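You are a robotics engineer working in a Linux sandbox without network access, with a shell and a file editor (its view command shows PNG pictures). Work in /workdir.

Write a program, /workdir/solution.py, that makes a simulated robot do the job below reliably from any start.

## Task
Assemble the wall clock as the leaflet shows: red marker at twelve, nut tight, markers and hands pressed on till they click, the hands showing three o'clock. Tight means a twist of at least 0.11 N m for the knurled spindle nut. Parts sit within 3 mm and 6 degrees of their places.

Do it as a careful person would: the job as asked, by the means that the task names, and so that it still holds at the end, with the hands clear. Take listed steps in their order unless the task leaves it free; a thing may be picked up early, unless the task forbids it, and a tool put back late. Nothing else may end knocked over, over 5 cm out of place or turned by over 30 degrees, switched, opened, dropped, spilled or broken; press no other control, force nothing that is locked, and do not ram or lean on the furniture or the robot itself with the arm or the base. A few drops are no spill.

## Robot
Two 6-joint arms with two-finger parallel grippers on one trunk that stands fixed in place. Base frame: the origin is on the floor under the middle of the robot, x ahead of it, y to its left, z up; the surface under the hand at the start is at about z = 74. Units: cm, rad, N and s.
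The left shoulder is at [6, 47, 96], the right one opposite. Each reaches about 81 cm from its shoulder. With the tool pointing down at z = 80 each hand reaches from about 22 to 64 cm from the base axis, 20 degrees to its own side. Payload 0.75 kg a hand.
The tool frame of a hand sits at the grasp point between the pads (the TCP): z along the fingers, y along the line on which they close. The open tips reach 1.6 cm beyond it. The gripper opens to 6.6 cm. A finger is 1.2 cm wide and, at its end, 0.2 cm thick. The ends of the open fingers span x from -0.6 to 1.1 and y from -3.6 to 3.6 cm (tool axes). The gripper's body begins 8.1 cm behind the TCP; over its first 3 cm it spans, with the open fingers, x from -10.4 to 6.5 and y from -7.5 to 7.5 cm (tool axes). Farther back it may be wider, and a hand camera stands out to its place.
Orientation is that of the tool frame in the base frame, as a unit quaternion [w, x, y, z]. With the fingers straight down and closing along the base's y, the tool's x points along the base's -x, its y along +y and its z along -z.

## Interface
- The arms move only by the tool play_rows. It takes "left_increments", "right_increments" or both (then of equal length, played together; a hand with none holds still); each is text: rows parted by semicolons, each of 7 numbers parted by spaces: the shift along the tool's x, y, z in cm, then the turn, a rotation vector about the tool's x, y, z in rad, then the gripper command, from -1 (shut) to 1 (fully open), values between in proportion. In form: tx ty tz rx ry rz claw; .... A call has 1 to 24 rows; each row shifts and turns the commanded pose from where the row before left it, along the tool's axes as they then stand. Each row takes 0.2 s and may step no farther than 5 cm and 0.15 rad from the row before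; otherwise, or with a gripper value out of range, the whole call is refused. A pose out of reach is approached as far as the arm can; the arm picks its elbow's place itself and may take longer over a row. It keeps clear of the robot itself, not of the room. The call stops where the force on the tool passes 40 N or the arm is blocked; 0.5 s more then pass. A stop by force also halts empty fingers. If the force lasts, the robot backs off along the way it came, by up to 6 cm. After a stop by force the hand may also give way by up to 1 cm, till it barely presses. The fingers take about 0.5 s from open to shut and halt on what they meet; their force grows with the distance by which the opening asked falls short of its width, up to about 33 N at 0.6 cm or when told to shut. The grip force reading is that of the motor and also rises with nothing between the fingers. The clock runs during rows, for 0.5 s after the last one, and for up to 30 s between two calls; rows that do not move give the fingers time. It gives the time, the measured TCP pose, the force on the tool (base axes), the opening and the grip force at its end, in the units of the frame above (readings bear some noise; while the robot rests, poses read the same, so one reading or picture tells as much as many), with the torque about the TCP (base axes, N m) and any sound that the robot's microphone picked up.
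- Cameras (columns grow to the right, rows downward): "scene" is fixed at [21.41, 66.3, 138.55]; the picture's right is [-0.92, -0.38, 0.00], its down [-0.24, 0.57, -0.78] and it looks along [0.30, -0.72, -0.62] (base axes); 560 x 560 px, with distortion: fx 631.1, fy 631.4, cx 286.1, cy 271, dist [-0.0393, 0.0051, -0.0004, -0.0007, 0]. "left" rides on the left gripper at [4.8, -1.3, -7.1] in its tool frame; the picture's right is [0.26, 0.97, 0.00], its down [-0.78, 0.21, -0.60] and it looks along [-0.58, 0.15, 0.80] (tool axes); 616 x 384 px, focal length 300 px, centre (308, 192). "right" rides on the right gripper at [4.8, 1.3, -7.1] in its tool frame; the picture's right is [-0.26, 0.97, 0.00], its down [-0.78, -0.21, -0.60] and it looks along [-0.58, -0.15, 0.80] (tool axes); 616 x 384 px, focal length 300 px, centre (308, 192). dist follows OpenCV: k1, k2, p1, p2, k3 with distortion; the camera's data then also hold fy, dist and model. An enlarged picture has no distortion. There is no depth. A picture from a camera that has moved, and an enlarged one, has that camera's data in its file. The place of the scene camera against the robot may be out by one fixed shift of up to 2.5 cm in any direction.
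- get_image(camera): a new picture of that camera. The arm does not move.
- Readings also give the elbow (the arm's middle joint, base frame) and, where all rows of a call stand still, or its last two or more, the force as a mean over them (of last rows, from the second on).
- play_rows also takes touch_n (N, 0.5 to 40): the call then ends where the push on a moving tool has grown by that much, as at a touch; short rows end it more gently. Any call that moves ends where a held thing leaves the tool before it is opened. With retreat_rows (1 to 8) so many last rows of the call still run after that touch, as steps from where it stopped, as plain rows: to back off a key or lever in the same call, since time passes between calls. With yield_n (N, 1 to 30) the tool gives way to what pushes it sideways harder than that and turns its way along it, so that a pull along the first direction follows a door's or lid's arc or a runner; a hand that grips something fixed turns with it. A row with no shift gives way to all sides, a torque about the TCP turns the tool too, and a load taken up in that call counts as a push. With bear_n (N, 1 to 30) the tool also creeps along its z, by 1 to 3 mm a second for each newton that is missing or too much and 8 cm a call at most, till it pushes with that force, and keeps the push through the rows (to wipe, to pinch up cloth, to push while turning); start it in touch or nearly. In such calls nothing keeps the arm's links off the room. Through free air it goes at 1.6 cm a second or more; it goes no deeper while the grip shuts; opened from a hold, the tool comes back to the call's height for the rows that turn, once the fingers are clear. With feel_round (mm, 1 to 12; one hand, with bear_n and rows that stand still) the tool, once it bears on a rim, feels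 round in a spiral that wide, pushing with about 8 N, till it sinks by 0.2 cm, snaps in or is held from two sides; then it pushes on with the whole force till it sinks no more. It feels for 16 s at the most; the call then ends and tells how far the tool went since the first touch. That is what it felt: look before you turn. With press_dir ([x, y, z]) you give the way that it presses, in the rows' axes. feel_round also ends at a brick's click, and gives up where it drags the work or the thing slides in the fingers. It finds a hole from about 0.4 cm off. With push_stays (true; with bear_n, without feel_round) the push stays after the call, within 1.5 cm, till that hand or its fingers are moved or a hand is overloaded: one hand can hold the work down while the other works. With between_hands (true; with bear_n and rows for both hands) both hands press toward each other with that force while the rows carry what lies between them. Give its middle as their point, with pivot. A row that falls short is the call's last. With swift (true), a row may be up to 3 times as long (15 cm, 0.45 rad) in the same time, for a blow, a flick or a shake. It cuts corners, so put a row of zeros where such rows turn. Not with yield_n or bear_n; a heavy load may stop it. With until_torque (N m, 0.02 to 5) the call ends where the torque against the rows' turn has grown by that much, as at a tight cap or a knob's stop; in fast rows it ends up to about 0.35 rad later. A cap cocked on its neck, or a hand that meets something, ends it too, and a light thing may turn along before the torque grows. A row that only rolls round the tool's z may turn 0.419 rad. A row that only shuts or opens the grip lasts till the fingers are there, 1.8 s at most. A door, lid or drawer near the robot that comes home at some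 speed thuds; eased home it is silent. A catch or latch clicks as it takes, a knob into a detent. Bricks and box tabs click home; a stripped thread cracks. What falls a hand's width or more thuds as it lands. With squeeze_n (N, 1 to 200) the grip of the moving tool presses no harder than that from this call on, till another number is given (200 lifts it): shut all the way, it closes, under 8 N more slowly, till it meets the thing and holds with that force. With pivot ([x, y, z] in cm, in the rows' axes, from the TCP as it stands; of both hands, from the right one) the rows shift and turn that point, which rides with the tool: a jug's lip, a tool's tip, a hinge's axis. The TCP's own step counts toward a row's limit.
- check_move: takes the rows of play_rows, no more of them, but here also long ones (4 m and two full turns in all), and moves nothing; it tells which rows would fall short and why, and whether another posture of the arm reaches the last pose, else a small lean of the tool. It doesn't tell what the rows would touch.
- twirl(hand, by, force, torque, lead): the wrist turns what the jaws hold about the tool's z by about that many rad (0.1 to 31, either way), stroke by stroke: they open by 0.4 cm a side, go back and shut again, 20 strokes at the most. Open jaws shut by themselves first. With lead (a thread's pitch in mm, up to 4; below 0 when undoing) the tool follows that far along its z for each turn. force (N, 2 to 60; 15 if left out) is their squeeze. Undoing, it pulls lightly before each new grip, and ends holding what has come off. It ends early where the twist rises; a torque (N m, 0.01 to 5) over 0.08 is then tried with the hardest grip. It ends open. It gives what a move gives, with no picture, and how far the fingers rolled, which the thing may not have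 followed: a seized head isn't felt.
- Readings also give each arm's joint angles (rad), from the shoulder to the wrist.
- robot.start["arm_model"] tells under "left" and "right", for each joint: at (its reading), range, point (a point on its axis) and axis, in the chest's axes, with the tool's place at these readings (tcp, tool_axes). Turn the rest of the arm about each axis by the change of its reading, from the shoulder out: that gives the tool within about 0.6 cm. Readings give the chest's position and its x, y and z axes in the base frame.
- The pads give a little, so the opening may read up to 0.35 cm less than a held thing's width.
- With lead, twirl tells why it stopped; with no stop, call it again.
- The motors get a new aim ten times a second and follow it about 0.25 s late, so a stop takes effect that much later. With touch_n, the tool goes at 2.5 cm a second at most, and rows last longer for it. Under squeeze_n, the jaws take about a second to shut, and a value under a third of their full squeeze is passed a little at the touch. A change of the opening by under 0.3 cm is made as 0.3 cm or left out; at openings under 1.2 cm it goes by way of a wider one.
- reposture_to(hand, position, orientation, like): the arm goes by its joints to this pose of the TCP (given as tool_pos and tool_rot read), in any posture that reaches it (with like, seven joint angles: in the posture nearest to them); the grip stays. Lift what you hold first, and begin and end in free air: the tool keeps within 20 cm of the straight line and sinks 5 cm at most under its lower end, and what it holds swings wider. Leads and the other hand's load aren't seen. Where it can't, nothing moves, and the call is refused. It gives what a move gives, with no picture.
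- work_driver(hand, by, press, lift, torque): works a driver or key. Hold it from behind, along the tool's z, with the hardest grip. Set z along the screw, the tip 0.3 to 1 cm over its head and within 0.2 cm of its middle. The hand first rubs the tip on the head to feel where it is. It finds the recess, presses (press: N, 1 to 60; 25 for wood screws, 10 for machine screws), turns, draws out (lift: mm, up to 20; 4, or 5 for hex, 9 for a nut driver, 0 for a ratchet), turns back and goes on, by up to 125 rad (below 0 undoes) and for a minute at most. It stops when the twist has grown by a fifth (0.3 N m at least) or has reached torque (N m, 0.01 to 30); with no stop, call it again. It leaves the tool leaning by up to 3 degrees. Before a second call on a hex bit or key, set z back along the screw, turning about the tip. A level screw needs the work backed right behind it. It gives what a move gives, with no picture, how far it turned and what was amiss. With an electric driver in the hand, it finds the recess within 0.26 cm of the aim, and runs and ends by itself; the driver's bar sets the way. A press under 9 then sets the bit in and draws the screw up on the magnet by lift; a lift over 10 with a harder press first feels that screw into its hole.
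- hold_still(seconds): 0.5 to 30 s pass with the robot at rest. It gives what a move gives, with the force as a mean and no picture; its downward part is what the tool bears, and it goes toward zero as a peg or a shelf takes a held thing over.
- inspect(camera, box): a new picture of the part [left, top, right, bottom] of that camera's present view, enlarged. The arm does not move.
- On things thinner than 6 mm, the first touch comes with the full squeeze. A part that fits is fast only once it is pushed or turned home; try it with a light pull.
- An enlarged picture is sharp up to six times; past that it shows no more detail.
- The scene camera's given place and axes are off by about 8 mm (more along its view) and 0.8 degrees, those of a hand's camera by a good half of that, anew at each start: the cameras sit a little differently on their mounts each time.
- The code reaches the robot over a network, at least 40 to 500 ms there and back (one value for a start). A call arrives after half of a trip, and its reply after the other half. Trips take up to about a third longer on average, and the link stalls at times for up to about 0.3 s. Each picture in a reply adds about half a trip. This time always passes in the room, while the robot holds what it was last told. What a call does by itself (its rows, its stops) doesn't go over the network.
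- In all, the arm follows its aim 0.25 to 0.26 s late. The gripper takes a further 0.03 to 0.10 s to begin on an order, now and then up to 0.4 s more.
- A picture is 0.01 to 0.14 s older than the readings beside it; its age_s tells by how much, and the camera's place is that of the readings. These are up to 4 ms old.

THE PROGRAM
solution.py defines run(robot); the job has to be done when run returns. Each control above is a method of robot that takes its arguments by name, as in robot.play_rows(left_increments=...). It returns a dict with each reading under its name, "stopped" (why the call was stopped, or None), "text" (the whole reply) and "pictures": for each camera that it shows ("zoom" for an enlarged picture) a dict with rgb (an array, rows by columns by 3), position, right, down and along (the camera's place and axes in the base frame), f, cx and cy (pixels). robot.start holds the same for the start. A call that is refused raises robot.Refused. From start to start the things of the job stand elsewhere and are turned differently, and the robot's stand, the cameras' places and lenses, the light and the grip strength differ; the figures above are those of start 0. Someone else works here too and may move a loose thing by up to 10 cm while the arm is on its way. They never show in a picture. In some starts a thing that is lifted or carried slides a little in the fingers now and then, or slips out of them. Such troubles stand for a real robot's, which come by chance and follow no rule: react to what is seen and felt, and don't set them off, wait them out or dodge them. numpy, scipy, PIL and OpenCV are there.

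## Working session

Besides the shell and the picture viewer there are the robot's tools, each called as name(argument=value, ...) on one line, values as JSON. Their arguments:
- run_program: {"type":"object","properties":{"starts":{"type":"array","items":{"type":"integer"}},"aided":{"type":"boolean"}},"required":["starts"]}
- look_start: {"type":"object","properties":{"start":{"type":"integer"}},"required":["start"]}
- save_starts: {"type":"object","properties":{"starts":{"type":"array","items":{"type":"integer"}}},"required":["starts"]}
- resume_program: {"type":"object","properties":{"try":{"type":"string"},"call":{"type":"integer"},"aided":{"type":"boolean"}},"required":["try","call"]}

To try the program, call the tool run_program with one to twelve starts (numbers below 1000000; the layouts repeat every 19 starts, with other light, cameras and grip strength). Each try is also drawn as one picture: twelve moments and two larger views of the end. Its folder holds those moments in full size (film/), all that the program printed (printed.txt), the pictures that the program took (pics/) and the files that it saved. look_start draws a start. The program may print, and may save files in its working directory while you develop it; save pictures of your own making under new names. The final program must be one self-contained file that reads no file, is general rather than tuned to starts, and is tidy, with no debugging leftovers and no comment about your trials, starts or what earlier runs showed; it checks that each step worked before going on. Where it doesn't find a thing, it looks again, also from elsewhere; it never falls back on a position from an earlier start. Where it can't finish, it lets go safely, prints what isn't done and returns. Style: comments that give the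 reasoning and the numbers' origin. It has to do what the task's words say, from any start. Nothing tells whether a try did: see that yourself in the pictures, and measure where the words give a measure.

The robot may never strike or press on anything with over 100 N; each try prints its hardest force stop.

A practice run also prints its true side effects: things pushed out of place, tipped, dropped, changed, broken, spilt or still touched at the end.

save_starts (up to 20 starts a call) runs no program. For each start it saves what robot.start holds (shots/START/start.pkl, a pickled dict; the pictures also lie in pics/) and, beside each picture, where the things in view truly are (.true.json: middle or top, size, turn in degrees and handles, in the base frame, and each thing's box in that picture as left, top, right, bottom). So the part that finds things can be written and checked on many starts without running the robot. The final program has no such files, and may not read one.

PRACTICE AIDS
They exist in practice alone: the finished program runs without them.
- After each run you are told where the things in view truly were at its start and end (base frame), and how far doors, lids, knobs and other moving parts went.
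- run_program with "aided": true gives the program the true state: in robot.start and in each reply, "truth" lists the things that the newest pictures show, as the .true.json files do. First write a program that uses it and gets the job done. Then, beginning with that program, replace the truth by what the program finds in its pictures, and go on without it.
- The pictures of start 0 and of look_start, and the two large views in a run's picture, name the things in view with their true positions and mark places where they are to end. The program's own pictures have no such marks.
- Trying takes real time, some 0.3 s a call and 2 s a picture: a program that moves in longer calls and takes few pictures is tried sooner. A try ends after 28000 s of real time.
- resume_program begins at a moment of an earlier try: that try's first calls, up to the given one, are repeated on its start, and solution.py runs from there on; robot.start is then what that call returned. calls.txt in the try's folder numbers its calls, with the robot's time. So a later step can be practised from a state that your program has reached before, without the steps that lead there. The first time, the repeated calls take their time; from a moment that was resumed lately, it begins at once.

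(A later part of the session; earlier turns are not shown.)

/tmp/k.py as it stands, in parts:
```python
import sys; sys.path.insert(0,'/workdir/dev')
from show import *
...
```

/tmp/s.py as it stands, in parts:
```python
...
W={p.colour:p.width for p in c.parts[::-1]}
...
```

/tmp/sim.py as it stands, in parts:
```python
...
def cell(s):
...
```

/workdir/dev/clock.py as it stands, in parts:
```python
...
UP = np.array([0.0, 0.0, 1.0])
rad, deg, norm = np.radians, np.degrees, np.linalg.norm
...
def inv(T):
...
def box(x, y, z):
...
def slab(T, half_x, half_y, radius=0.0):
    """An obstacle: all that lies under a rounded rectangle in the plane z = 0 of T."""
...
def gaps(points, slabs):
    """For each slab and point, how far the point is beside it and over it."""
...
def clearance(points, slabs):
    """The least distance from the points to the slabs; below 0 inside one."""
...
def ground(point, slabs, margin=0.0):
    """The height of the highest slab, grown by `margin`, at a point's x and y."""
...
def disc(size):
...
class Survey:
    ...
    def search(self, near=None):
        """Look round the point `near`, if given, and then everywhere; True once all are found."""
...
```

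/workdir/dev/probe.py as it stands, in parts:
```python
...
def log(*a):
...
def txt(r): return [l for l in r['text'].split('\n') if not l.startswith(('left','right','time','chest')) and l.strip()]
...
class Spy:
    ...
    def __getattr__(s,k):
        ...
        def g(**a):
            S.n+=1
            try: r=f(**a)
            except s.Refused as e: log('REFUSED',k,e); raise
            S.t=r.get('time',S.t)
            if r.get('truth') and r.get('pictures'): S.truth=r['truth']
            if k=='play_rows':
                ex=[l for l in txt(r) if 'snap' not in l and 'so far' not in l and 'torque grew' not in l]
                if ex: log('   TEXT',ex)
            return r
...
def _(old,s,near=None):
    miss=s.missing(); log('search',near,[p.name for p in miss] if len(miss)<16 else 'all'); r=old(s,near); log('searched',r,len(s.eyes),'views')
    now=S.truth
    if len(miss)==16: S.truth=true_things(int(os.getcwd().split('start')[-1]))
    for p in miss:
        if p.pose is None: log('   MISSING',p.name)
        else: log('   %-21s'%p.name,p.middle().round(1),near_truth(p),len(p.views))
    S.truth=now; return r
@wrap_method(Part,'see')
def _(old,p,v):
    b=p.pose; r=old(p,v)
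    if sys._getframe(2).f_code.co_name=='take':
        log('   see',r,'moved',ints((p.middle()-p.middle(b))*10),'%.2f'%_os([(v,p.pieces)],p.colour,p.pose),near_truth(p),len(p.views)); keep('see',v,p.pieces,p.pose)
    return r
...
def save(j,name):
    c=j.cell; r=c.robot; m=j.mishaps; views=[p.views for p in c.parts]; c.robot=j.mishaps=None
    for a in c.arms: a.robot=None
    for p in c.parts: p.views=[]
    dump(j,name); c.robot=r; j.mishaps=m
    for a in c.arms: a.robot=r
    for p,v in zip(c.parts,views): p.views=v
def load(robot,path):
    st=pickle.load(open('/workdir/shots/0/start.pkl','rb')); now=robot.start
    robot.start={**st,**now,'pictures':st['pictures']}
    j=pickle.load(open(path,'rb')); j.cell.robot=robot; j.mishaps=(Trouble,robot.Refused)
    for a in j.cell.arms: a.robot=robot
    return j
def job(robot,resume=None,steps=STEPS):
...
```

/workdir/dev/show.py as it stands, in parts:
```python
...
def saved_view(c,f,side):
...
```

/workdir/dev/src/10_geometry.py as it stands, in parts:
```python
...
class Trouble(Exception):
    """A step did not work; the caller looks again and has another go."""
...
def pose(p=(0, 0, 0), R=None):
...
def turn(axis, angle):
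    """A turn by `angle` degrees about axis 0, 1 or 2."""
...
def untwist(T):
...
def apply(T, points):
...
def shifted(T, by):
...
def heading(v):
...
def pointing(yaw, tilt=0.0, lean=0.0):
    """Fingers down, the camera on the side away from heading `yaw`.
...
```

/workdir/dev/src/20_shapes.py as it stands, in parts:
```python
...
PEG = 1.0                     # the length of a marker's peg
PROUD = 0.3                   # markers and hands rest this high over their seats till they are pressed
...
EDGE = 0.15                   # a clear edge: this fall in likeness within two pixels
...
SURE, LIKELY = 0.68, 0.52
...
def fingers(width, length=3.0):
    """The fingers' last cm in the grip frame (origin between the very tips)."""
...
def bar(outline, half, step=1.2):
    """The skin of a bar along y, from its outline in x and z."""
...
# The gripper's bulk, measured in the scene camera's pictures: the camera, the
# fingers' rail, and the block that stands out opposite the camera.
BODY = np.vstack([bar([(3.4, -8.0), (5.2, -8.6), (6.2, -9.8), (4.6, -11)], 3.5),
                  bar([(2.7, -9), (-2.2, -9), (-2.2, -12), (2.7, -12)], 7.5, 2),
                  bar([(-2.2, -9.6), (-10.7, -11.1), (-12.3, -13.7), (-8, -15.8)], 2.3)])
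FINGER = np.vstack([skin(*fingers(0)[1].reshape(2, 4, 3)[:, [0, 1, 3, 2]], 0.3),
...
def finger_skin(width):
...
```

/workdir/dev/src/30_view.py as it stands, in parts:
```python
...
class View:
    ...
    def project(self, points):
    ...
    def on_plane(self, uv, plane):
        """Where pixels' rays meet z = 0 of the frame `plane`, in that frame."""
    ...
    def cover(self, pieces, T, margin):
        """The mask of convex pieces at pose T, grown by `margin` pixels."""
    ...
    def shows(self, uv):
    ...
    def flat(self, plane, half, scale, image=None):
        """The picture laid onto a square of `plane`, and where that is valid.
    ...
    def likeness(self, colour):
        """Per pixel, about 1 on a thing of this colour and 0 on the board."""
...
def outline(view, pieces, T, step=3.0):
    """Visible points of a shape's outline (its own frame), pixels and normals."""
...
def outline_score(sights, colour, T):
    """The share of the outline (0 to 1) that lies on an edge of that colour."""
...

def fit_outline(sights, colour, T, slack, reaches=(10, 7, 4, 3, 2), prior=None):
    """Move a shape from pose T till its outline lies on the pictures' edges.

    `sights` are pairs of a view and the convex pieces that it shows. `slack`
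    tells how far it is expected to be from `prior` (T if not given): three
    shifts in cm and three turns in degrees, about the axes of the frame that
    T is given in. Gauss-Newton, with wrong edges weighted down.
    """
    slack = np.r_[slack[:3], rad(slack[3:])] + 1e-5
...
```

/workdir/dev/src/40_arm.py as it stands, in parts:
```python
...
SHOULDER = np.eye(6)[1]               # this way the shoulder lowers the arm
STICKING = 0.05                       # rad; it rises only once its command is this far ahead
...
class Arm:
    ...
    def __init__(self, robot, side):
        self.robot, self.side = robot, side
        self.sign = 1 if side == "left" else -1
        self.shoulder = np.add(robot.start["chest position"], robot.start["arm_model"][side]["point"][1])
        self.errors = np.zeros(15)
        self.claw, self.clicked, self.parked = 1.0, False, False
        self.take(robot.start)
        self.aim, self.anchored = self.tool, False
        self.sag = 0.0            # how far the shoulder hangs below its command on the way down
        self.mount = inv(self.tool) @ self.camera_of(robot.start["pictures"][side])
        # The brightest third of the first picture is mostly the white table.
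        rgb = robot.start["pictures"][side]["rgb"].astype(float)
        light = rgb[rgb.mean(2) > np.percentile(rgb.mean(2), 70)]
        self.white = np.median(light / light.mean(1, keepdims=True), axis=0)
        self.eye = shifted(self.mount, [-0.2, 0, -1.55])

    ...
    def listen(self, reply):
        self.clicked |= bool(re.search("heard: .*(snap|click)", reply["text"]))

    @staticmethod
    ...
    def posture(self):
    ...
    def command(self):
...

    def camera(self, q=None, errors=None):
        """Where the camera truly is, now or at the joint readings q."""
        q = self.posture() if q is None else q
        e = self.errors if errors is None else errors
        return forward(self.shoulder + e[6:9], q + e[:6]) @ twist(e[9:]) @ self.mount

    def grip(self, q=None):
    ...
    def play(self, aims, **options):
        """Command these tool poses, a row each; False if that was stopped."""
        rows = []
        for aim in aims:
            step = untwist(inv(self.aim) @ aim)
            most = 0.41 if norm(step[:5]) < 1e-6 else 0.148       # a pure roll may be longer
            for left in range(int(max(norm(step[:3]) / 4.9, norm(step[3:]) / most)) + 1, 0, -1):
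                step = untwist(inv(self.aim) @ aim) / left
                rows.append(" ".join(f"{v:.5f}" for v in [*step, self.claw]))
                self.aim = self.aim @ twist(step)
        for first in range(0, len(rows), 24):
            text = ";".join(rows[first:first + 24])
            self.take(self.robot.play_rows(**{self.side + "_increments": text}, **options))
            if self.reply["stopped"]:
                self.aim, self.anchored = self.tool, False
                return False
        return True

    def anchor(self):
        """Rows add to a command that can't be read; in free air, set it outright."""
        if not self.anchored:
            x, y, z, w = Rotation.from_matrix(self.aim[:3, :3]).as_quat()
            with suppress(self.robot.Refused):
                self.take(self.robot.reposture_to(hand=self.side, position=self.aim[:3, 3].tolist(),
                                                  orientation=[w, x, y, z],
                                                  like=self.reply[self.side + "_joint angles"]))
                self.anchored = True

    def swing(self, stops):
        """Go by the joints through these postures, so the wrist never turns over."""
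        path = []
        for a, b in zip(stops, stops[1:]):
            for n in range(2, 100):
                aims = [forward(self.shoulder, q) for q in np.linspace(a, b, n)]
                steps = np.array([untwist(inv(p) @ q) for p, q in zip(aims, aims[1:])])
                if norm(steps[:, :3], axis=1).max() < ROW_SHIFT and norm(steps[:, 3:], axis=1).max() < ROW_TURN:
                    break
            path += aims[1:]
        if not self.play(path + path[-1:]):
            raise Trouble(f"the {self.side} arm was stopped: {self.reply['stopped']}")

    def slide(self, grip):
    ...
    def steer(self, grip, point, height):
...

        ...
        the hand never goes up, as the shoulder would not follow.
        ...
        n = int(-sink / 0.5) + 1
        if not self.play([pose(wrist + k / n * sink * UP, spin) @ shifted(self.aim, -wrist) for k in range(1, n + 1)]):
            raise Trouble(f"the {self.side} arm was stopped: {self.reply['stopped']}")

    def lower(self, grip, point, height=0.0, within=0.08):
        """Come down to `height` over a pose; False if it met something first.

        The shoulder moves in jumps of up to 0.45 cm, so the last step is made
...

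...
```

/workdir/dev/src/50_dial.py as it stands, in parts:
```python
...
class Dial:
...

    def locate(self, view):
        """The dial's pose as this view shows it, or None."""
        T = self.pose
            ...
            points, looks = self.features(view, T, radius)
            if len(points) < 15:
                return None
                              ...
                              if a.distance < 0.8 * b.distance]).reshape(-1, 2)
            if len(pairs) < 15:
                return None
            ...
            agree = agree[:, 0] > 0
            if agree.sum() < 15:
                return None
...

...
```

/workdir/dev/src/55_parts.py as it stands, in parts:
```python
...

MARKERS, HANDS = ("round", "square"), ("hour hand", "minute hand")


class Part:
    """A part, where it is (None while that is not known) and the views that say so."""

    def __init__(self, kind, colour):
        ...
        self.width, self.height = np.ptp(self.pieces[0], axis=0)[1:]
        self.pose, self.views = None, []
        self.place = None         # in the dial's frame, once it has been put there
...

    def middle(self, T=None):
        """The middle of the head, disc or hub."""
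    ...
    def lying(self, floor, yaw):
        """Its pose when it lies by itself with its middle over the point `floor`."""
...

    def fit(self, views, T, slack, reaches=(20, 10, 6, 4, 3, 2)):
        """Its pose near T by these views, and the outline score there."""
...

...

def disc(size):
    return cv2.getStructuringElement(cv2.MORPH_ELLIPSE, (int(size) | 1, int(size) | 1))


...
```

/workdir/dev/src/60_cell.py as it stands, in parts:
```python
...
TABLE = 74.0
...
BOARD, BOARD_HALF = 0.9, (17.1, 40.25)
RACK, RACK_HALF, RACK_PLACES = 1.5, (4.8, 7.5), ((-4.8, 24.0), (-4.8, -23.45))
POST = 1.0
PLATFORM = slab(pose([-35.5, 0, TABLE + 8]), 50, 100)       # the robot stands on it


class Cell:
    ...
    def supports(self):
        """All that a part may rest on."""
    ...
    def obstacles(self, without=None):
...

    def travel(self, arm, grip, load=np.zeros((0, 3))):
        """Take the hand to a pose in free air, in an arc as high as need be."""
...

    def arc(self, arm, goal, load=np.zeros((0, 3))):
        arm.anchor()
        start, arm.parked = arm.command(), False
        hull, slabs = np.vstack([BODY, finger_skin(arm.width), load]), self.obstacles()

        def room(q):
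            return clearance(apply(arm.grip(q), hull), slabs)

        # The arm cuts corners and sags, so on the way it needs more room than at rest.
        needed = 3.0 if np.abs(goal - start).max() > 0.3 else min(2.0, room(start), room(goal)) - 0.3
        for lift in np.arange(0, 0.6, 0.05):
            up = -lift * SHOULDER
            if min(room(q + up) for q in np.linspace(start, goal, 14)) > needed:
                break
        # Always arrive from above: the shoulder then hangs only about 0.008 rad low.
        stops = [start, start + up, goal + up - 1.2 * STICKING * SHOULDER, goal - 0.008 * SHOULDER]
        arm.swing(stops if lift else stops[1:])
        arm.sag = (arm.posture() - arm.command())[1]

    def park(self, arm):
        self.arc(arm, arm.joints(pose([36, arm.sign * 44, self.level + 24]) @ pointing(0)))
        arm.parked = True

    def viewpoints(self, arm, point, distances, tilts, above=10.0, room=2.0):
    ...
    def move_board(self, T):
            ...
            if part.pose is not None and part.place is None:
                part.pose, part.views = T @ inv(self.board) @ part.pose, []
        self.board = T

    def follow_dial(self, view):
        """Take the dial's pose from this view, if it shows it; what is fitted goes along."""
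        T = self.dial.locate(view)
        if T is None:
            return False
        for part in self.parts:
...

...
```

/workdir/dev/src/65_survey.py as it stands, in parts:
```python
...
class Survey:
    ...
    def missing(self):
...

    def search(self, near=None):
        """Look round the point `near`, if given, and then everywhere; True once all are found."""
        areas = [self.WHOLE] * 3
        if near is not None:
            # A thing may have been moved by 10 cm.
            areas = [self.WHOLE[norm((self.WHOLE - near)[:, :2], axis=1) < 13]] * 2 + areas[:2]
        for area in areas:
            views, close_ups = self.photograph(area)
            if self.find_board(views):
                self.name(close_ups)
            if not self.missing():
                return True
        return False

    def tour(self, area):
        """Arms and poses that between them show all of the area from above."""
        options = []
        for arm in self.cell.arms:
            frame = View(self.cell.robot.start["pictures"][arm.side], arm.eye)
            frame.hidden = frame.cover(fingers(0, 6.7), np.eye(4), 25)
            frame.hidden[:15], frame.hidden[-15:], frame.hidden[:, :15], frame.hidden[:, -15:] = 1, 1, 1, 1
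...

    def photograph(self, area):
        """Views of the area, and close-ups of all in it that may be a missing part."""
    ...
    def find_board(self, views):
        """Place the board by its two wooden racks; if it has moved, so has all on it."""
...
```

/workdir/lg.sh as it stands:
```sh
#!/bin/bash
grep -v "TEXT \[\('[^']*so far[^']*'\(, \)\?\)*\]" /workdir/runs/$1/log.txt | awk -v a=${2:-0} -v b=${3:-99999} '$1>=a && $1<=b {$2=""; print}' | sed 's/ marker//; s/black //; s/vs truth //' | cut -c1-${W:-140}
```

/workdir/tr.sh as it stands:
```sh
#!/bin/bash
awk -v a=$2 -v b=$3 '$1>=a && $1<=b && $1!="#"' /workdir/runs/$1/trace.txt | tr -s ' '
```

View /workdir/pics/m.png

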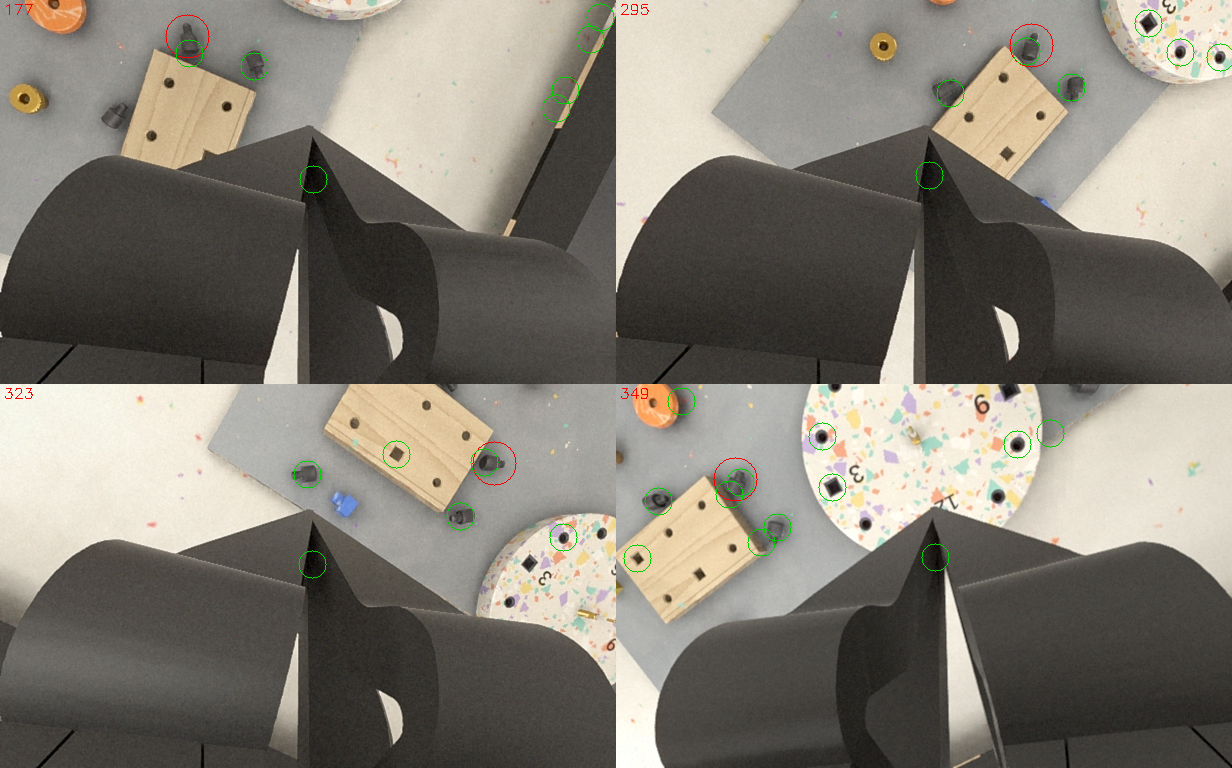

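```bash
cd /workdir; for r in "310 318" "450 456" "608 613" "700 710"; do ./tr.sh 035_start4 $r | cut -c1-128; ./lg.sh 035_start4 $r | cut -c1-200; echo; done; grep -h "heard" runs/035_start*/log.txt | grep -o "heard: [a-z, ]*" | sort | uniq -c
```

```text
 310 r steer cmd 0 0 -4 | mv -1 0 -3 | dqc 0 9 -2 4 -2 | lag 3 -9 -9 4 -8 | F -10 -7 5 q2 0.92 z 78.98 w 1.68 tq 0.02 
 311 r steer cmd 0 0 -5 | mv 0 1 -2 | dqc 0 9 -2 2 -4 | lag 1 -5 -10 -2 -7 | F -4 -3 4 q2 0.92 z 78.79 w 1.68 tq 0.01 
 312 r steer cmd 0 -2 -6 | mv -1 1 -4 | dqc 0 9 -3 -11 -4 | lag -1 -6 -5 -9 -10 | F -8 -4 5 q2 0.92 z 78.34 w 1.68 tq 0.07 
 313 r push cmd -9 -3 -20 | mv 0 0 -2 | dqc 6 26 9 -8 4 | lag 5 16 4 -16 -3 | F -1 -2 13 q2 0.93 z 78.09 w 1.68 tq 0.04 
 314 r push cmd -2 -3 -10 | mv 0 0 0 | dqc -1 13 4 -5 1 | lag 6 26 9 -28 -3 | F -1 -2 16 q2 0.93 z 78.05 w 1.68 tq -0.13 
 315 r push cmd -3 -3 -12 | mv 0 0 0 | dqc -1 16 5 -5 0 | lag 5 43 12 -34 -1 | F 3 0 21 q2 0.94 z 78.05 w 1.68 tq 0.03 snap
 316 r ease cmd 13 9 43 | mv 0 0 0 | dqc -5 -55 -12 34 1 | lag 1 -16 5 -3 -4 | F -4 -2 6 q2 0.93 z 78.03 w 1.68 tq 0.03 
 317 r open_to cmd 0 0 0 | mv 0 0 0 | dqc 0 0 0 0 0 | lag 0 -14 0 -7 0 | F -2 -2 4 q2 0.93 z 78.04 w 2.69 tq 0.01 snap
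 318 r lift cmd 4 3 59 | mv 0 0 33 | dqc 0 -106 16 -21 24 | lag 2 -57 5 0 -8 | F 11 8 -4 q2 0.94 z 81.38 w 2.69 tq -0.02 
312  enter [-0.9 2.1 3.5] F -8 -4 5 pushes 0 calls 7 q2 0.93 q4 0.94 tilt 52 hour 6
316  TEXT ['heard: pop']
316  press True [22] sank 3.1
318  FIT blue square try 1
318  move blue square left from [40.4 24.2 75.6] tilt 90 hold 110 stopover [25. -8. 74.7] tilt 90

 450 l push cmd -2 6 -5 | mv 1 2 -4 | dqc 1 8 8 -9 4 | lag -8 64 4 -14 46 | F 3 4 6 q2 1.78 z 78.42 w 1.68 tq -0.06 
 451 l push cmd 0 7 -8 | mv 0 0 -3 | dqc 6 15 5 -5 0 | lag -3 71 10 -25 49 | F 0 2 11 q2 1.78 z 78.09 w 1.68 tq 0.09 
 452 l push cmd -2 5 -7 | mv 0 0 -1 | dqc 2 13 4 -5 -1 | lag 0 78 19 -30 43 | F 0 1 16 q2 1.79 z 77.96 w 1.68 tq 0.11 snap
 453 l ease cmd 4 -19 8 | mv 1 0 0 | dqc 0 -15 -19 30 -43 | lag -3 64 3 7 4 | F -13 16 22 q2 1.77 z 77.97 w 1.68 tq -0.25 
 454 l open_to cmd 0 0 0 | mv 0 -5 -2 | dqc 0 0 0 0 0 | lag -4 62 4 -3 29 | F -6 8 12 q2 1.77 z 77.72 w 2.81 tq -0.17 
 455 l lift cmd 7 -21 76 | mv 6 -14 54 | dqc 4 -182 8 -40 -8 | lag -14 14 5 -1 58 | F 3 -6 -5 q2 1.78 z 83.08 w 2.69 tq -0.01 
 456 r open_to cmd 0 0 0 | mv -2 -1 -4 | dqc 0 0 0 0 0 | lag 3 -4 -13 3 4 | F 0 0 0 q2 1.95 z 98.50 w 2.69 tq 0.04 
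450  enter [0.8 1. 3.7] F 3 4 6 pushes 1 calls 7 q2 1.77 q4 0.97 tilt 54 hour 3
453  press True [18] sank 4.5
455  TEXT ['heard: pop']
455  FIT red square try 1
455  move red square right from [ 43.6 -23.6 75.7] tilt 89 hold 100 stopover [ 40.6 -25.2 75.6] tilt 90

 608 l steer cmd 0 0 -3 | mv 0 0 -4 | dqc 0 5 0 0 -6 | lag -8 47 2 68 40 | F -4 7 2 q2 1.38 z 77.94 w 1.46 tq -0.01 
 609 l push cmd -6 9 -17 | mv 0 0 -2 | dqc 2 27 11 -4 5 | lag -2 70 15 54 45 | F -6 7 15 q2 1.39 z 77.78 w 1.46 tq -0.07 snap
 610 l ease cmd 2 -18 9 | mv 1 0 -2 | dqc 2 -18 -15 -54 -45 | lag -16 52 1 48 14 | F -6 11 20 q2 1.38 z 77.57 w 1.49 tq -0.09 
 611 l open_to cmd 0 0 0 | mv 1 -4 0 | dqc 0 0 0 0 0 | lag -15 51 3 52 32 | F -2 10 10 q2 1.38 z 77.60 w 2.57 tq -0.17 
 612 l lift cmd 11 -17 81 | mv 3 -9 51 | dqc 15 -152 -17 -68 30 | lag -20 2 -12 80 48 | F 0 0 -5 q2 1.36 z 82.69 w 2.47 tq -0.04
 613 r open_to cmd 0 0 0 | mv -2 0 -5 | dqc 0 0 0 0 0 | lag 4 -8 -11 -1 6 | F 1 -1 0 q2 1.95 z 98.40 w 2.47 tq 0.02 
608  enter [0.2 0.6 1.6] F -4 7 2 pushes 0 calls 7 q2 1.38 q4 0.95 tilt 20 hour 4
610  press True [14] sank 3.8
612  TEXT ['heard: pop']
612  FIT round try 1
612  move round right from [ 52.2 -21.9 77.4] tilt 1 hold 20

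 700 l push cmd -1 3 -6 | mv 0 0 0 | dqc 0 10 3 -5 1 | lag 4 102 18 -21 36 | F 1 -8 16 q2 0.98 z 78.11 w 1.46 tq 0.06 
 701 l push cmd -3 -1 -5 | mv 0 0 -1 | dqc -5 8 -1 -2 -6 | lag 1 107 14 -29 31 | F 1 2 18 q2 0.97 z 77.99 w 1.46 tq 0.12 snap
 702 l ease cmd 5 -16 14 | mv 1 0 0 | dqc -1 -18 -14 29 -31 | lag -1 86 8 2 -4 | F -8 21 19 q2 0.96 z 78.01 w 1.46 tq -0.11 
 703 l open_to cmd 0 0 0 | mv 0 -4 -3 | dqc 0 0 0 0 0 | lag -1 83 7 -2 21 | F -2 5 11 q2 0.96 z 77.71 w 2.50 tq 0.02 
 704 l lift cmd 4 -22 49 | mv 1 0 2 | dqc 7 -103 13 -15 -42 | lag 0 0 0 0 0 | F 0 3 0 q2 0.97 z 77.93 w 2.50 tq -0.07 
 705 r open_to cmd 0 0 0 | mv -2 -1 -3 | dqc 0 0 0 0 0 | lag 0 -8 -8 1 4 | F -1 0 -2 q2 1.95 z 98.51 w 2.45 tq -0.06 
 708 l swing cmd 45 488 221 | mv 44 487 222 | dqc 1280 -1231 946 -993 116 | lag 3 4 -6 -1 5 | F 0 0 4 q2 1.92 z 98.94 w 2.47 tq 
 709 r swing cmd 219 160 -187 | mv 217 158 -187 | dqc 252 1030 -924 3 -106 | lag 2 -3 -13 1 4 | F -6 -2 1 q2 1.03 z 79.61 w 2.45
702  press True [22] sank 1.3
704  TEXT ['stops so far: 1', 'stopped in row 6 (left hand): the arm was blocked (hand on something outside); the commanded pose is now the 
704  FIT round try 1
704  move round right from [ 57.4 -27.9 76. ] tilt 90 hold 90 stopover [ 39.3 -22.9 75.5] tilt 90
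707  TEXT ['heard: pop', 'stops so far: 1']
710  see False moved 0 0 0 0.09 [31 82 3] tilt 90/90 2
710  !! Trying again (round): it is no longer where it was

      4 heard: pop
```

```bash
cd /workdir
cat > solution.py <<'E'
def run(robot):
    r=robot.get_image(camera='scene')
    for t in r['truth']:
        if t['centre'][2]>77.3: print(t['name'],t['centre'],t['tilt'])
E
grep -n -E "^ *(315|316|317|455|612) " runs/035_start4/calls.txt | cut -c1-200
```

```text
315:315 358.6 s play_rows
316:316 359.4 s play_rows
317:317 360.3 s play_rows
455:455 528.8 s play_rows
612:612 706.3 s play_rows
```

resume_program(try="035_start4", call=712, aided=true)

```text
start 4: the program ran to its end; ended at 831 s after 1 calls; force stops 0; side effects: none; picture: runs/037_start4/film.png
truly, at the start (base frame, cm): terrazzo clock dial middle [39.9, 1.3, 77.9], turned 100.0 degrees; centre rosette middle [62.0, 17.6, 76.3], turned -89.0 degrees; round hour marker middle [45.9, 19.9, 76.6], turned -89.0 degrees; round hour marker middle [40.1, 28.9, 75.7], turned 152.0 degrees; yellow square hour marker middle [55.1, 33.4, 75.8], turned 62.0 degrees; round hour marker middle [51.4, 19.9, 76.6], turned -89.0 degrees; round hour marker middle [56.0, 24.2, 75.7], turned -81.0 degrees; green square hour marker middle [51.9, -17.0, 76.6], turned -89.0 degrees; round hour marker middle [43.5, -14.1, 75.7], turned 11.0 degrees; round hour marker middle [38.7, -21.8, 75.7], turned -20.0 degrees; blue square hour marker middle [40.9, 24.0, 75.8], turned 46.0 degrees; round hour marker middle [52.0, -22.2, 76.6], turned -89.0 degrees; round hour marker middle [56.6, -28.2, 75.7], turned 168.0 degrees; red square hour marker middle [42.8, -24.2, 75.8], turned -171.0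 degrees; knurled spindle nut middle [61.9, 26.1, 76.4], turned -89.0 degrees; short hour hand middle [63.2, -12.7, 76.3], turned -54.0 degrees
truly, at the end (base frame, cm): terrazzo clock dial middle [40.1, 0.5, 77.9], turned 99.0 degrees; centre rosette middle [62.0, 17.6, 76.3], turned -89.0 degrees; round hour marker middle [43.4, 8.9, 77.8], turned -96.0 degrees; round hour marker middle [33.1, -5.1, 77.5], turned -170.0 degrees; yellow square hour marker middle [38.8, 9.4, 77.7], turned -171.0 degrees; round hour marker middle [47.2, 6.1, 77.8], turned -70.0 degrees; round hour marker middle [55.8, 24.0, 75.7], turned -136.0 degrees; green square hour marker middle [49.0, 1.9, 77.8], turned -82.0 degrees; round hour marker middle [36.9, -7.9, 77.5], turned 167.0 degrees; round hour marker middle [45.8, -6.5, 77.7], turned 163.0 degrees; blue square hour marker middle [41.5, -8.4, 77.6], turned -82.0 degrees; round hour marker middle [48.5, -2.8, 77.8], turned -45.0 degrees; round hour marker middle [53.8, -36.1, 75.7], turned -103.0 degrees; red square hour marker middle [31.3, -0.8, 77.4], turned -171.0 degrees; knurled spindle nut middle [61.9, 26.1, 76.4], turned -89.0 degrees; short hour hand middle [63.2, -12.7, 76.3], turned -54.0 degrees
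terrazzo clock dial [40.1, 0.5, 77.9] 1
round hour marker [43.4, 8.9, 77.8] 1
round hour marker [33.1, -5.1, 77.5] 1
yellow square hour marker [38.8, 9.4, 77.7] 1
round hour marker [47.2, 6.1, 77.8] 1
green square hour marker [49.0, 1.9, 77.8] 1
round hour marker [36.9, -7.9, 77.5] 1
round hour marker [45.8, -6.5, 77.7] 1
blue square hour marker [41.5, -8.4, 77.6] 1
round hour marker [48.5, -2.8, 77.8] 1
red square hour marker [31.3, -0.8, 77.4] 1
```

```bash
cd /workdir
python3 /tmp/d.py 035_start1 035_start3 035_start4 035_start7 | sed 's/035_start//; s/black //' | cut -c1-110
```

```text
1 319 r red square m lying along 0.6 across -0.3 -> wanted depth -0.6 | fit [-0.1 -0.1]
1 352 r green square stand along 0.5 across 0.0 -> wanted depth -0.7 | fit [-0.6 -0.5]
1 395 l yellow squar lying along 1.2 across 0.5 -> wanted depth -1.3 | fit [-0.4 -0.3]
3 183 l blue square  lying along 2.5 across 1.1 -> wanted depth -2.5 | fit [-2.2 -0.6]
3 245 r green square stand along 0.4 across 0.3 -> wanted depth -0.6 | fit [0.3 0.2]
3 276 r red square m stand along -0.3 across 0.6 -> wanted depth 0.4 | fit [1.2 1.2]
3 321 r yellow squar lying along 1.4 across 0.1 -> wanted depth -1.5 | fit [-0.1 -0.1]
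3 354 r round  lying along 0.2 across -0.5 -> wanted depth -0.2 | fit [0.7 0.6]
3 386 r round  stand along 1.1 across 0.0 -> wanted depth -1.5 | fit [0.9 0.5]
3 417 r round  stand along 0.7 across -0.3 -> wanted depth -0.9 | fit [1.2 0.8]
3 455 l round  stand along 0.9 across 0.7 -> wanted depth -1.0 | fit [-1.9 -1.6]
3 500 l round  stand along 1.3 across 0.8 -> wanted depth -1.5 | fit [-2. -2.]
3 551 r round  lying along 0.9 across 0.3 -> wanted depth -0.9 | fit [-0.5 -0.5]
3 602 r round  lying along 1.1 across -0.0 -> wanted depth -1.1 | fit [2. 1.]
3 635 r round  stand along 0.8 across 0.0 -> wanted depth -1.1 | fit [-0.1 -0.1]
3 683 r round  lying along 0.5 across 0.2 -> wanted depth -0.5 | fit [-0.3 -0.3]
4 312 r green square stand along 2.2 across 0.6 -> wanted depth -2.2 | fit [-0.7 -0.6]
4 388 r blue square  lying along 3.5 across 0.4 -> wanted depth -3.8 | fit [-2. -2.]
4 450 l yellow squar lying along 1.0 across 0.8 -> wanted depth -1.0 | fit [-0.2 -0.2]
4 498 r red square m lying along 1.0 across -0.5 -> wanted depth -1.1 | fit [-0.4 -0.4]
4 544 r round  lying along 3.8 across 0.2 -> wanted depth -4.0 | fit [-2.3 -2.3]
4 579 l round  stand along -1.1 across 0.4 -> wanted depth 1.5 | fit [-0.8 -0.3]
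4 608 l round  stand along 0.4 across 0.4 -> wanted depth -0.7 | fit [0.6 0.7]
4 636 r round  stand along -1.7 across -0.3 -> wanted depth 2.3 | fit [2.9 2.8]
4 666 r round  lying along -0.1 across -0.6 -> wanted depth 0.1 | fit [0.7 0.7]
4 698 l round  lying along 1.2 across 0.2 -> wanted depth -1.2 | fit [-0.7 -0.7]
4 805 l round  lying along 0.7 across 0.2 -> wanted depth -0.7 | fit [-0.5 -0.4]
4 854 r round  lying along 2.0 across -0.3 -> wanted depth -2.1 | fit [-2.7 -2.8]
7 378 r red square m stand along 0.4 across 0.6 -> wanted depth -0.5 | fit [-0.3 -0.3]
7 419 r green square stand along 0.9 across -0.2 -> wanted depth -1.1 | fit [-0.3 -0.3]
7 503 l yellow squar lying along -0.3 across -0.0 -> wanted depth 0.3 | fit [-0.2 -0.1]
7 561 r blue square  lying along 1.4 across -0.0 -> wanted depth -1.5 | fit [-0.7 -0.7]
7 600 r green square stand along -0.0 across -0.3 -> wanted depth 0.0 | fit [-0.2 -0.2]
7 640 r round  stand along 0.1 across 0.6 -> wanted depth -0.1 | fit [-0.4 -0.4]
7 669 l round  lying along 0.3 across 0.3 -> wanted depth -0.3 | fit [0.1 0.1]
7 723 r round  lying along 1.3 across 0.4 -> wanted depth -1.3 | fit [-0.9 -0.9]
7 780 r round  lying along 1.7 across 0.0 -> wanted depth -1.9 | fit [-1.6 -1.6]
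7 829 r round  lying along 0.6 across 0.2 -> wanted depth -0.6 | fit [-0.6 -0.5]
7 878 r round  lying along 0.0 across 0.6 -> wanted depth -0.0 | fit [0.1 0.1]
[ 1.    0.23 -0.67 -0.71  0.36 -0.15] [ 0.84  0.18 -0.34 -0.31  0.59  0.59] [1.03 0.4  1.13 1.   0.49 0.49]
```

```bash
cd /workdir; cp -r dev/src dev/src_ctx6; cat > /tmp/ed.py <<'E'
def sub(f,*pairs):
    p='/workdir/dev/src/'+f; s=open(p).read()
    for a,b in zip(pairs[::2],pairs[1::2]):
        assert s.count(a)==1,(f,s.count(a),a[:70]); s=s.replace(a,b)
    open(p,'w').write(s)
def between(f,a,b,new):
    p='/workdir/dev/src/'+f; s=open(p).read(); i=s.index(a); k=s.index(b,i) if b else len(s)
    open(p,'w').write(s[:i]+new+s[k:])
E
cp /tmp/ed.py dev/ed.py; python3 - <<'E'
import sys; sys.path.insert(0,'/workdir/dev')
from ed import *
sub('20_shapes.py','''# fingers' rail, and the block that stands out opposite the camera.
''','''# fingers' rail, the block that stands out opposite the camera, and the wrist.
''','''(-12.3, -13.7), (-8, -15.8)], 2.3)])''','''(-12.3, -13.7), (-8, -15.8)], 2.3),
                  bar([(4, -17), (-4, -17), (-4, -26), (4, -26)], 4, 4)])''')
sub('60_cell.py','''PLATFORM = slab(pose([-35.5, 0, TABLE + 8]), 50, 100)       # the robot stands on it
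''','''# The robot stands on a platform, 8 cm high and ending at x = 14.5. By
# check_move it lets the gripper come no nearer to that than 4 cm.
PLATFORM = slab(pose([-35.5, 0, TABLE + 8 + 4]), 50 + 4, 100)
''')
between('60_cell.py','    def arc(self','    def park','''    def arc(self, arm, goal, load=np.zeros((0, 3))):
        hull, slabs = np.vstack([BODY, finger_skin(arm.width), load]), self.obstacles()

        def room(q):
            return clearance(apply(arm.grip(q), hull), slabs)

        for _ in range(2):
            arm.anchor()
            start, arm.parked = arm.command(), False
            # The arm cuts corners and sags, so on the way it needs more room than at rest.
            needed = 3.0 if np.abs(goal - start).max() > 0.3 else min(2.0, room(start), room(goal)) - 0.3
            for lift in np.arange(0, 0.6, 0.05):
                up = -lift * SHOULDER
                if min(room(q + up) for q in np.linspace(start, goal, 14)) > needed:
                    break
            # Always arrive from above: the shoulder then hangs only about 0.008 rad low.
            stops = [start, start + up, goal + up - 1.2 * STICKING * SHOULDER, goal - 0.008 * SHOULDER]
            arm.swing(stops if lift else stops[1:])
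            if not arm.astray():
                break
        arm.sag = np.clip(-arm.lag()[1], 0.005, 0.014)

''')
sub('40_arm.py','''        self.claw, self.clicked, self.parked = 1.0, False, False
''','''        self.claw, self.parked = 1.0, False
        self.clicked, self.catches = False, 0
''','''        self.clicked |= bool(re.search("heard: .*(snap|click)", reply["text"]))
''','''        """A catch snaps as it takes a part, and pops if it lets go again."""
        for sound in re.findall("snap|click|pop", " ".join(re.findall("heard: .*", reply["text"]))):
            self.clicked = sound != "pop"
            self.catches += 1 if self.clicked else -1
''','''    def camera(self, q=None''','''    def lag(self):
        return self.command() - self.posture()

    def astray(self):
        """Whether it is farther from its command than friction explains, in free air.

        The robot silently cuts short a command that comes too near itself.
        """
        return np.abs(self.lag() + 0.03 * SHOULDER).max() > 0.045

    def camera(self, q=None''','''            if self.reply["stopped"]:
                self.aim''','''            # The hardest push leaves a joint 0.1 rad behind.
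            if self.reply["stopped"] or np.abs(self.lag()).max() > 0.15:
                self.aim''','''        if not self.anchored:
            x, y''','''        if self.astray():
            self.aim, self.anchored = self.tool, False
        if not self.anchored:
            x, y''','''        if not self.play(path + path[-1:]):
            raise Trouble(f"the {self.side} arm was stopped: {self.reply['stopped']}")
''','''        self.follow(path + path[-1:])
''','''        if not self.play([pose(wrist + k / n * sink * UP, spin) @ shifted(self.aim, -wrist) for k in range(1, n + 1)]):
            raise Trouble(f"the {self.side} arm was stopped: {self.reply['stopped']}")
''','''        self.follow([pose(wrist + k / n * sink * UP, spin) @ shifted(self.aim, -wrist) for k in range(1, n + 1)])
''','''    def anchor(self):''','''    def follow(self, aims):
        if not self.play(aims):
            raise Trouble(f"the {self.side} arm was held back ({self.reply['stopped'] or 'by its own limits'})")

    def anchor(self):''','''def lower(self, grip, point, height=0.0, within=0.08):
        """Come down to `height` over a pose; False if it met something first.
''','''def lower(self, grip, point, height=0.0, within=0.17):
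        """Come down to `height` over a pose, and `within` cm beside it; False if it met something first.
''')
sub('30_view.py','''def fit_outline(''','''def align(view, pieces, colour, T):
    """Slide a shape, level and by up to 1 cm, to where its outline best parts the colour from its ground.

    Gives that contrast and pose; good to a millimetre, so a start for fit_outline().
    """
    _, uv, normals = outline(view, pieces, T, 10)
    if not len(uv):
        return 0, T
    moves = box(*[np.linspace(-1, 1, 21)] * 2, [0])
    at = uv + (view.project(T[:3, 3] + moves) - view.project(T[:3, 3]))[:, None]
    band = 0.12 * view.f / norm((T - view.camera)[:3, 3]) * normals
    like = np.where(view.hidden, np.nan, view.likeness(colour))
    inner, outer = (cv2.remap(like, np.float32(at + side * band), None, cv2.INTER_NEAREST, borderValue=np.nan)
                    for side in (-1, 1))
    contrast = np.nansum(np.clip((inner - outer) / (2 * EDGE), -1, 1), axis=1) / max(len(uv), 20)
    return contrast.max(), shifted(T, moves[contrast.argmax()])


def fit_outline(''')
between('55_parts.py','    def fit(self','def disc','''    def fit(self, view, T, slack, reaches=(20, 10, 6, 4, 3, 2)):
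        """The outline score and its pose, as this view shows it near T."""
        sights = [(view, self.pieces)]
        T = fit_outline(sights, self.colour, T, slack, reaches)
        if self.kind == "round" and abs(T[2, 2]) < 0.7:
            # Its roll can't be seen; keep y level, as the fingers will close along it.
            T = T @ turn(2, heading(T[2, :2]) + 180)
        return outline_score(sights, self.colour, T), T

    def resting(self, view, uv, levels, supports):
        """All the poses in which it could rest under pixel `uv`."""
        step = 6 if self.kind in HANDS else 15 if self.kind in MARKERS else 360
        for name, level in levels.items():
            floor = view.on_plane(uv, pose(UP * (level + self.height / 2)))[0] + UP * level
            low, high = (ground(floor, supports, margin) for margin in (-1, 1))
            if self.kind not in MARKERS and name == "post" or min(abs(level - low), abs(level - high)) < 0.2:
                yield from (self.lying(floor, yaw) for yaw in range(0, 360, step))
                if self.kind in MARKERS:
                    # It may stand in a rack's hole, loose in a socket, or on its peg or its head.
                    ends = ([np.eye(4)] if name == "rack" else
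                            [pose(UP * PEG), pose(UP * self.height) @ turn(0, 180)]
                            + [pose(UP * PROUD)] * (name == "dial"))
                    for end in ends:
                        floor = view.on_plane(uv, pose(UP * (level + self.middle(end)[2])))[0] + UP * level
                        yield from (pose(floor) @ turn(2, yaw) @ end
                                    for yaw in (range(0, 90, step) if self.kind == "square" else [0]))

    def recognise(self, view, poses, slack=RESTING):
        """The score and pose of the best fit that starts from one of these poses."""
        rough = sorted((align(view, self.pieces, self.colour, T) for T in poses), key=lambda fit: -fit[0])
        return max((self.fit(view, T, slack) for _, T in rough[:6]), key=lambda fit: fit[0], default=(0, None))


''')
sub('55_parts.py','''MARKERS, HANDS = ("round", "square"), ("hour hand", "minute hand")
''','''MARKERS, HANDS = ("round", "square"), ("hour hand", "minute hand")
# Slack in a fit. One picture tells height and tilt poorly, so these are left
# free only for a part that fits no way of resting: it leans on something.
RESTING, LEANING = [0.5, 0.5, 0.03, 0.5, 0.5, 20], [0.5, 0.5, 0.6, 25, 25, 20]
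''','''"""A part, where it is (None while that is not known) and the views that say so."""''','''"""A part, and where it is (None while that is not known)."""''','''self.pose, self.views = None, []''','''self.pose = None''')
sub('60_cell.py','''part.pose, part.views = T @ inv(self.board) @ part.pose, []''','''part.pose = T @ inv(self.board) @ part.pose''',
'''    def travel(self''','''    def recognise(self, part, view, point, slack=RESTING):
        """The score and pose of a part that may rest in any way where the view shows `point`."""
        levels = {"table": self.level - BOARD, "board": self.level, "post": self.level + POST,
                  "rack": self.level + RACK, "dial": self.dial.pose[2, 3]}
        view.screens = self.supports()[2:]
        return part.recognise(view, part.resting(view, view.project(point), levels, self.supports()), slack)

    def see(self, part, view):
        """Take a part's pose afresh from a close view; False if that doesn't show it there."""
        view.screens = self.supports()[2:]
        score, T = part.recognise(view, [part.pose @ turn(2, yaw) for yaw in (0, -8, 8)])
        # It may have rolled or fallen, or be on another level than it seemed from afar.
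        for slack, margin in ((RESTING, 0.05), (LEANING, 0.15)):
            if score < 0.85:
                other, there = self.recognise(part, view, part.middle(), slack)
                if other > max(score + margin, SURE):
                    score, T = other, there
        if score > LIKELY:
            part.pose = T
        return score > LIKELY

    def travel(self''')
E
cat > /tmp/k2.py <<'E'
exec(open('/tmp/k.py').read().split('bad=')[0])
bad=np.array([r[0] for r in R]); room=np.array([clearance(apply(pose([r[4],r[5],74.5])@pointing(r[6],r[7]),BODY),[PLATFORM]) for r in R])
print(np.sort(room[bad])[-6:],(room[~bad]<0.4).sum(),len(BODY))
E
dev/build.sh; sed -i 's/^@wrap_method(Part,.see.)/@wrap_method(Cell,"see")/; s/^def _(old,p,v):$/def _(old,c,p,v):/; s/b=p.pose; r=old(p,v)/b=p.pose; r=old(c,p,v)/; s/,len(p.views))/)/' dev/probe.py; python3 - <<'E'
s=open('/workdir/dev/probe.py').read()
s=s.replace("; views=[p.views for p in c.parts]","").replace("    for p in c.parts: p.views=[]\n","").replace("    for p,v in zip(c.parts,views): p.views=v\n","")
s=s.replace("""            if k=='play_rows':
                ex=[l for l in txt(r) if 'snap' not in l and""","""            h=re.findall('heard: .*',r['text'])
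            if h: log('   HEARD',h)
            if k=='play_rows':
                ex=[l for l in txt(r) if 'heard' not in l and""")
s=s.replace("    for a in j.cell.arms: a.robot=robot\n    return j","    for a in j.cell.arms: a.robot=robot; a.__dict__.setdefault('catches',0)\n    return j")
open('/workdir/dev/probe.py','w').write(s)
E
python3 /tmp/k2.py
```

```text
[-1.27 -1.23 -1.15 -1.05 -0.06  0.02] 67 316
```

```bash
cd /workdir; cat > /tmp/sp.py <<'E'
exec(open('/tmp/s.py').read().split('res=')[0])
old=clock.fit_points; L={}
def fp(view,points,uv,T): L['p']=points; return old(view,points,uv,T)
clock.fit_points=fp
out=[]
for f in sorted(glob.glob(d+'pics/*_left.png')+glob.glob(d+'pics/*_right.png')):
    n=int(os.path.basename(f)[:3])
    if n<80: continue
    v=saved_view(c,f,'left' if 'left' in f else 'right')
    if n<last: v.hidden=v.cover(fingers(0,6.7),v.camera@inv(c.arms['right' in f].eye),2)
    D=c.dial.locate(v)
    if D is not None:
        p=L['p'][:,:2]; sd=np.sqrt(np.linalg.eigvalsh(np.cov(p.T))); e=untwist(inv(c.dial.pose)@D)
        out.append('%d:n%d sd%.1f/%.1f e%.0f/%.1f'%(n,len(p),*sd,norm(e[:3])*10,deg(norm(e[3:]))))
print('  '.join(out))
E
python3 /tmp/sp.py 035_start7
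```

```text
83:n289 sd3.3/5.2 e0/0.1  100:n356 sd2.8/5.7 e0/0.2  154:n86 sd1.1/3.6 e0/0.4  159:n243 sd2.3/5.0 e0/0.3  165:n351 sd2.9/5.9 e0/0.3  200:n124 sd1.4/4.5 e0/0.4  211:n55 sd0.8/2.8 e1/0.2  222:n56 sd0.9/3.8 e1/0.4  229:n19 sd0.4/2.9 e8/2.8  234:n67 sd0.8/3.8 e2/1.2  245:n54 sd1.2/3.8 e0/0.4  252:n174 sd2.2/5.0 e1/0.2  264:n25 sd0.6/3.6 e1/1.3  274:n230 sd2.9/5.4 e1/0.2  281:n335 sd2.6/5.4 e0/0.1  289:n341 sd2.4/5.4 e1/0.3  295:n93 sd1.1/2.9 e2/0.6  316:n387 sd3.5/5.0 e1/0.2  323:n118 sd2.3/2.9 e1/0.2  328:n46 sd0.7/2.4 e2/0.5  336:n446 sd3.5/5.8 e1/0.3  349:n389 sd3.0/6.1 e0/0.1  364:n333 sd3.0/6.0 e0/0.0  406:n123 sd4.2/5.2 e0/0.1  448:n38 sd0.6/3.2 e1/0.1  506:n148 sd2.0/4.3 e0/0.4  523:n138 sd2.1/4.2 e1/0.3  540:n116 sd2.0/4.2 e0/0.3  594:n66 sd1.2/3.7 e1/0.2  642:n48 sd0.8/3.3 e1/0.3  678:n79 sd1.0/4.2 e0/0.2  710:n131 sd2.5/5.3 e0/0.3  770:n174 sd2.7/4.4 e0/0.2  825:n98 sd1.4/3.4 e0/0.2  875:n29 sd0.5/3.0 e0/0.4  924:n122 sd2.1/4.9 e1/0.1
```

```bash
cd /workdir; python3 - <<'E'
import sys; sys.path.insert(0,'/workdir/dev')
from ed import *
sub('50_dial.py','''    def locate(self, view):
        """The dial's pose as this view shows it, or None."""''','''    def locate(self, view, least=20):
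        """The dial's pose by at `least` so many chips in this view, or None."""''',
'if len(points) < 15:','if len(points) < least:','if len(pairs) < 15:','if len(pairs) < least:','if agree.sum() < 15:','if agree.sum() < least:')
sub('60_cell.py','def follow_dial(self, view):','def follow_dial(self, view, least=20):','T = self.dial.locate(view)\n        if T is None:\n            return False','T = self.dial.locate(view, least)\n        if T is None:\n            return False')
between('65_survey.py','    def search(','    def tour(','''    def search(self, near=None):
        """Look round the point `near`, if given, and then everywhere, till all are found."""
        close_ups = []
        for where in ("near", "near") * (near is not None) + ("table", "board", "table"):
            if not self.missing():
                break
            area = self.WHOLE
            if where == "near":
                # A thing may have been moved by 10 cm.
                area = area[norm((area - near)[:, :2], axis=1) < 13]
            elif where == "board" and self.cell.board is not None:
                area = area[gaps(area, [slab(self.cell.board, *BOARD_HALF)])[0][0] < 0]
            views, earlier = self.photograph(area, close_ups), len(close_ups)
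            if self.find_board(views):
                self.name(close_ups, RESTING, SURE)
                if earlier:
                    # With more freedom, other things too fit fairly well.
                    self.name(close_ups, LEANING, 0.88)

''')
E
sed -n '/def photograph/,/def find_board/p' dev/src/65_survey.py >/dev/null; cat > /tmp/s5.py <<'E'
exec(open('/tmp/s.py').read().split('res=')[0])
# spot response at true places
def resp(view,colour,width,level):
    plane, half, scale = pose([*view.camera[:2, 3], level]), 32, 8
    like, valid = view.flat(plane, half, scale, view.likeness(colour))
    like = cv2.morphologyEx(cv2.GaussianBlur(like, (0, 0), 1.5), cv2.MORPH_OPEN, disc(1.1 * scale))
    like -= cv2.morphologyEx(like, cv2.MORPH_OPEN, disc(6 * scale))
    like = cv2.filter2D(like, -1, disc(width * scale) / disc(width * scale).sum())
    return like,cv2.erode(valid, disc(3 * scale)),plane
res={}
first=int([l for l in open(d+'log.txt') if 'search' in l][0].split()[0])
for f in sorted(glob.glob(d+'pics/*_left.png')+glob.glob(d+'pics/*_right.png')):
    n=int(os.path.basename(f)[:3])
    if not first<=n<=last: continue
    v=saved_view(c,f,'left' if 'left' in f else 'right'); sp={}; v.hidden=v.cover(fingers(0,6.7),v.camera@inv(c.arms['right' in f].eye),2)
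    for p in c.parts:
        if p.pose is None or not v.shows(v.project(p.middle()))[0]: continue
        if p.colour not in sp: sp[p.colour]=resp(v,p.colour,W[p.colour],c.level+1.2)
        like,valid,plane=sp[p.colour]; q=v.on_plane(v.project(p.middle()),plane)[0]; u,w=int((q[0]+32)*8),int((32-q[1])*8)
        if 8<u<500 and 8<w<500 and valid[w,u] and norm(q[:2])<0.75*(v.camera[2,3]-c.level): res.setdefault(p.name.replace('black ','')[:9],[]).append(like[w-5:w+6,u-5:u+6].max())
print(run,' | '.join('%s %s'%(k,np.round(np.percentile(v,[0,20,50]),2)) for k,v in res.items()))
E
for s in 1 3 4 7; do python3 /tmp/s5.py 035_start$s; done
```

```text
035_start1 round mar [0.45 0.68 0.71] | green squ [0.78 0.8  0.82] | red squar [0.65 0.66 0.69] | teal minu [0.66 0.69 0.71] | hour hand [0.68 0.77 0.85] | yellow sq [0.69 0.73 0.78] | brass nut [0.84 0.84 0.84] | orange ro [0.69 0.73 0.78] | blue squa [0.73 0.73 0.73]
035_start3 green squ [0.82 0.82 0.83] | round mar [0.62 0.66 0.72] | hour hand [0.83 0.84 0.86] | teal minu [0.69 0.7  0.72] | red squar [0.82 0.82 0.82]
035_start4 hour hand [0.24 0.27 0.46] | teal minu [0.6  0.63 0.66] | red squar [0.   0.   0.67] | round mar [0.01 0.04 0.6 ] | green squ [0.   0.   0.38] | orange ro [0.78 0.81 0.84] | brass nut [0.69 0.72 0.77] | yellow sq [0.74 0.77 0.82] | blue squa [0.8 0.8 0.8]
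035_start7 round mar [0.46 0.65 0.68] | hour hand [0.68 0.74 0.84] | teal minu [0.7  0.7  0.71] | red squar [0.86 0.86 0.86] | green squ [0.74 0.77 0.81] | yellow sq [0.65 0.69 0.72] | blue squa [0.81 0.82 0.84] | brass nut [0.77 0.78 0.8 ] | orange ro [0.74 0.75 0.77]
```

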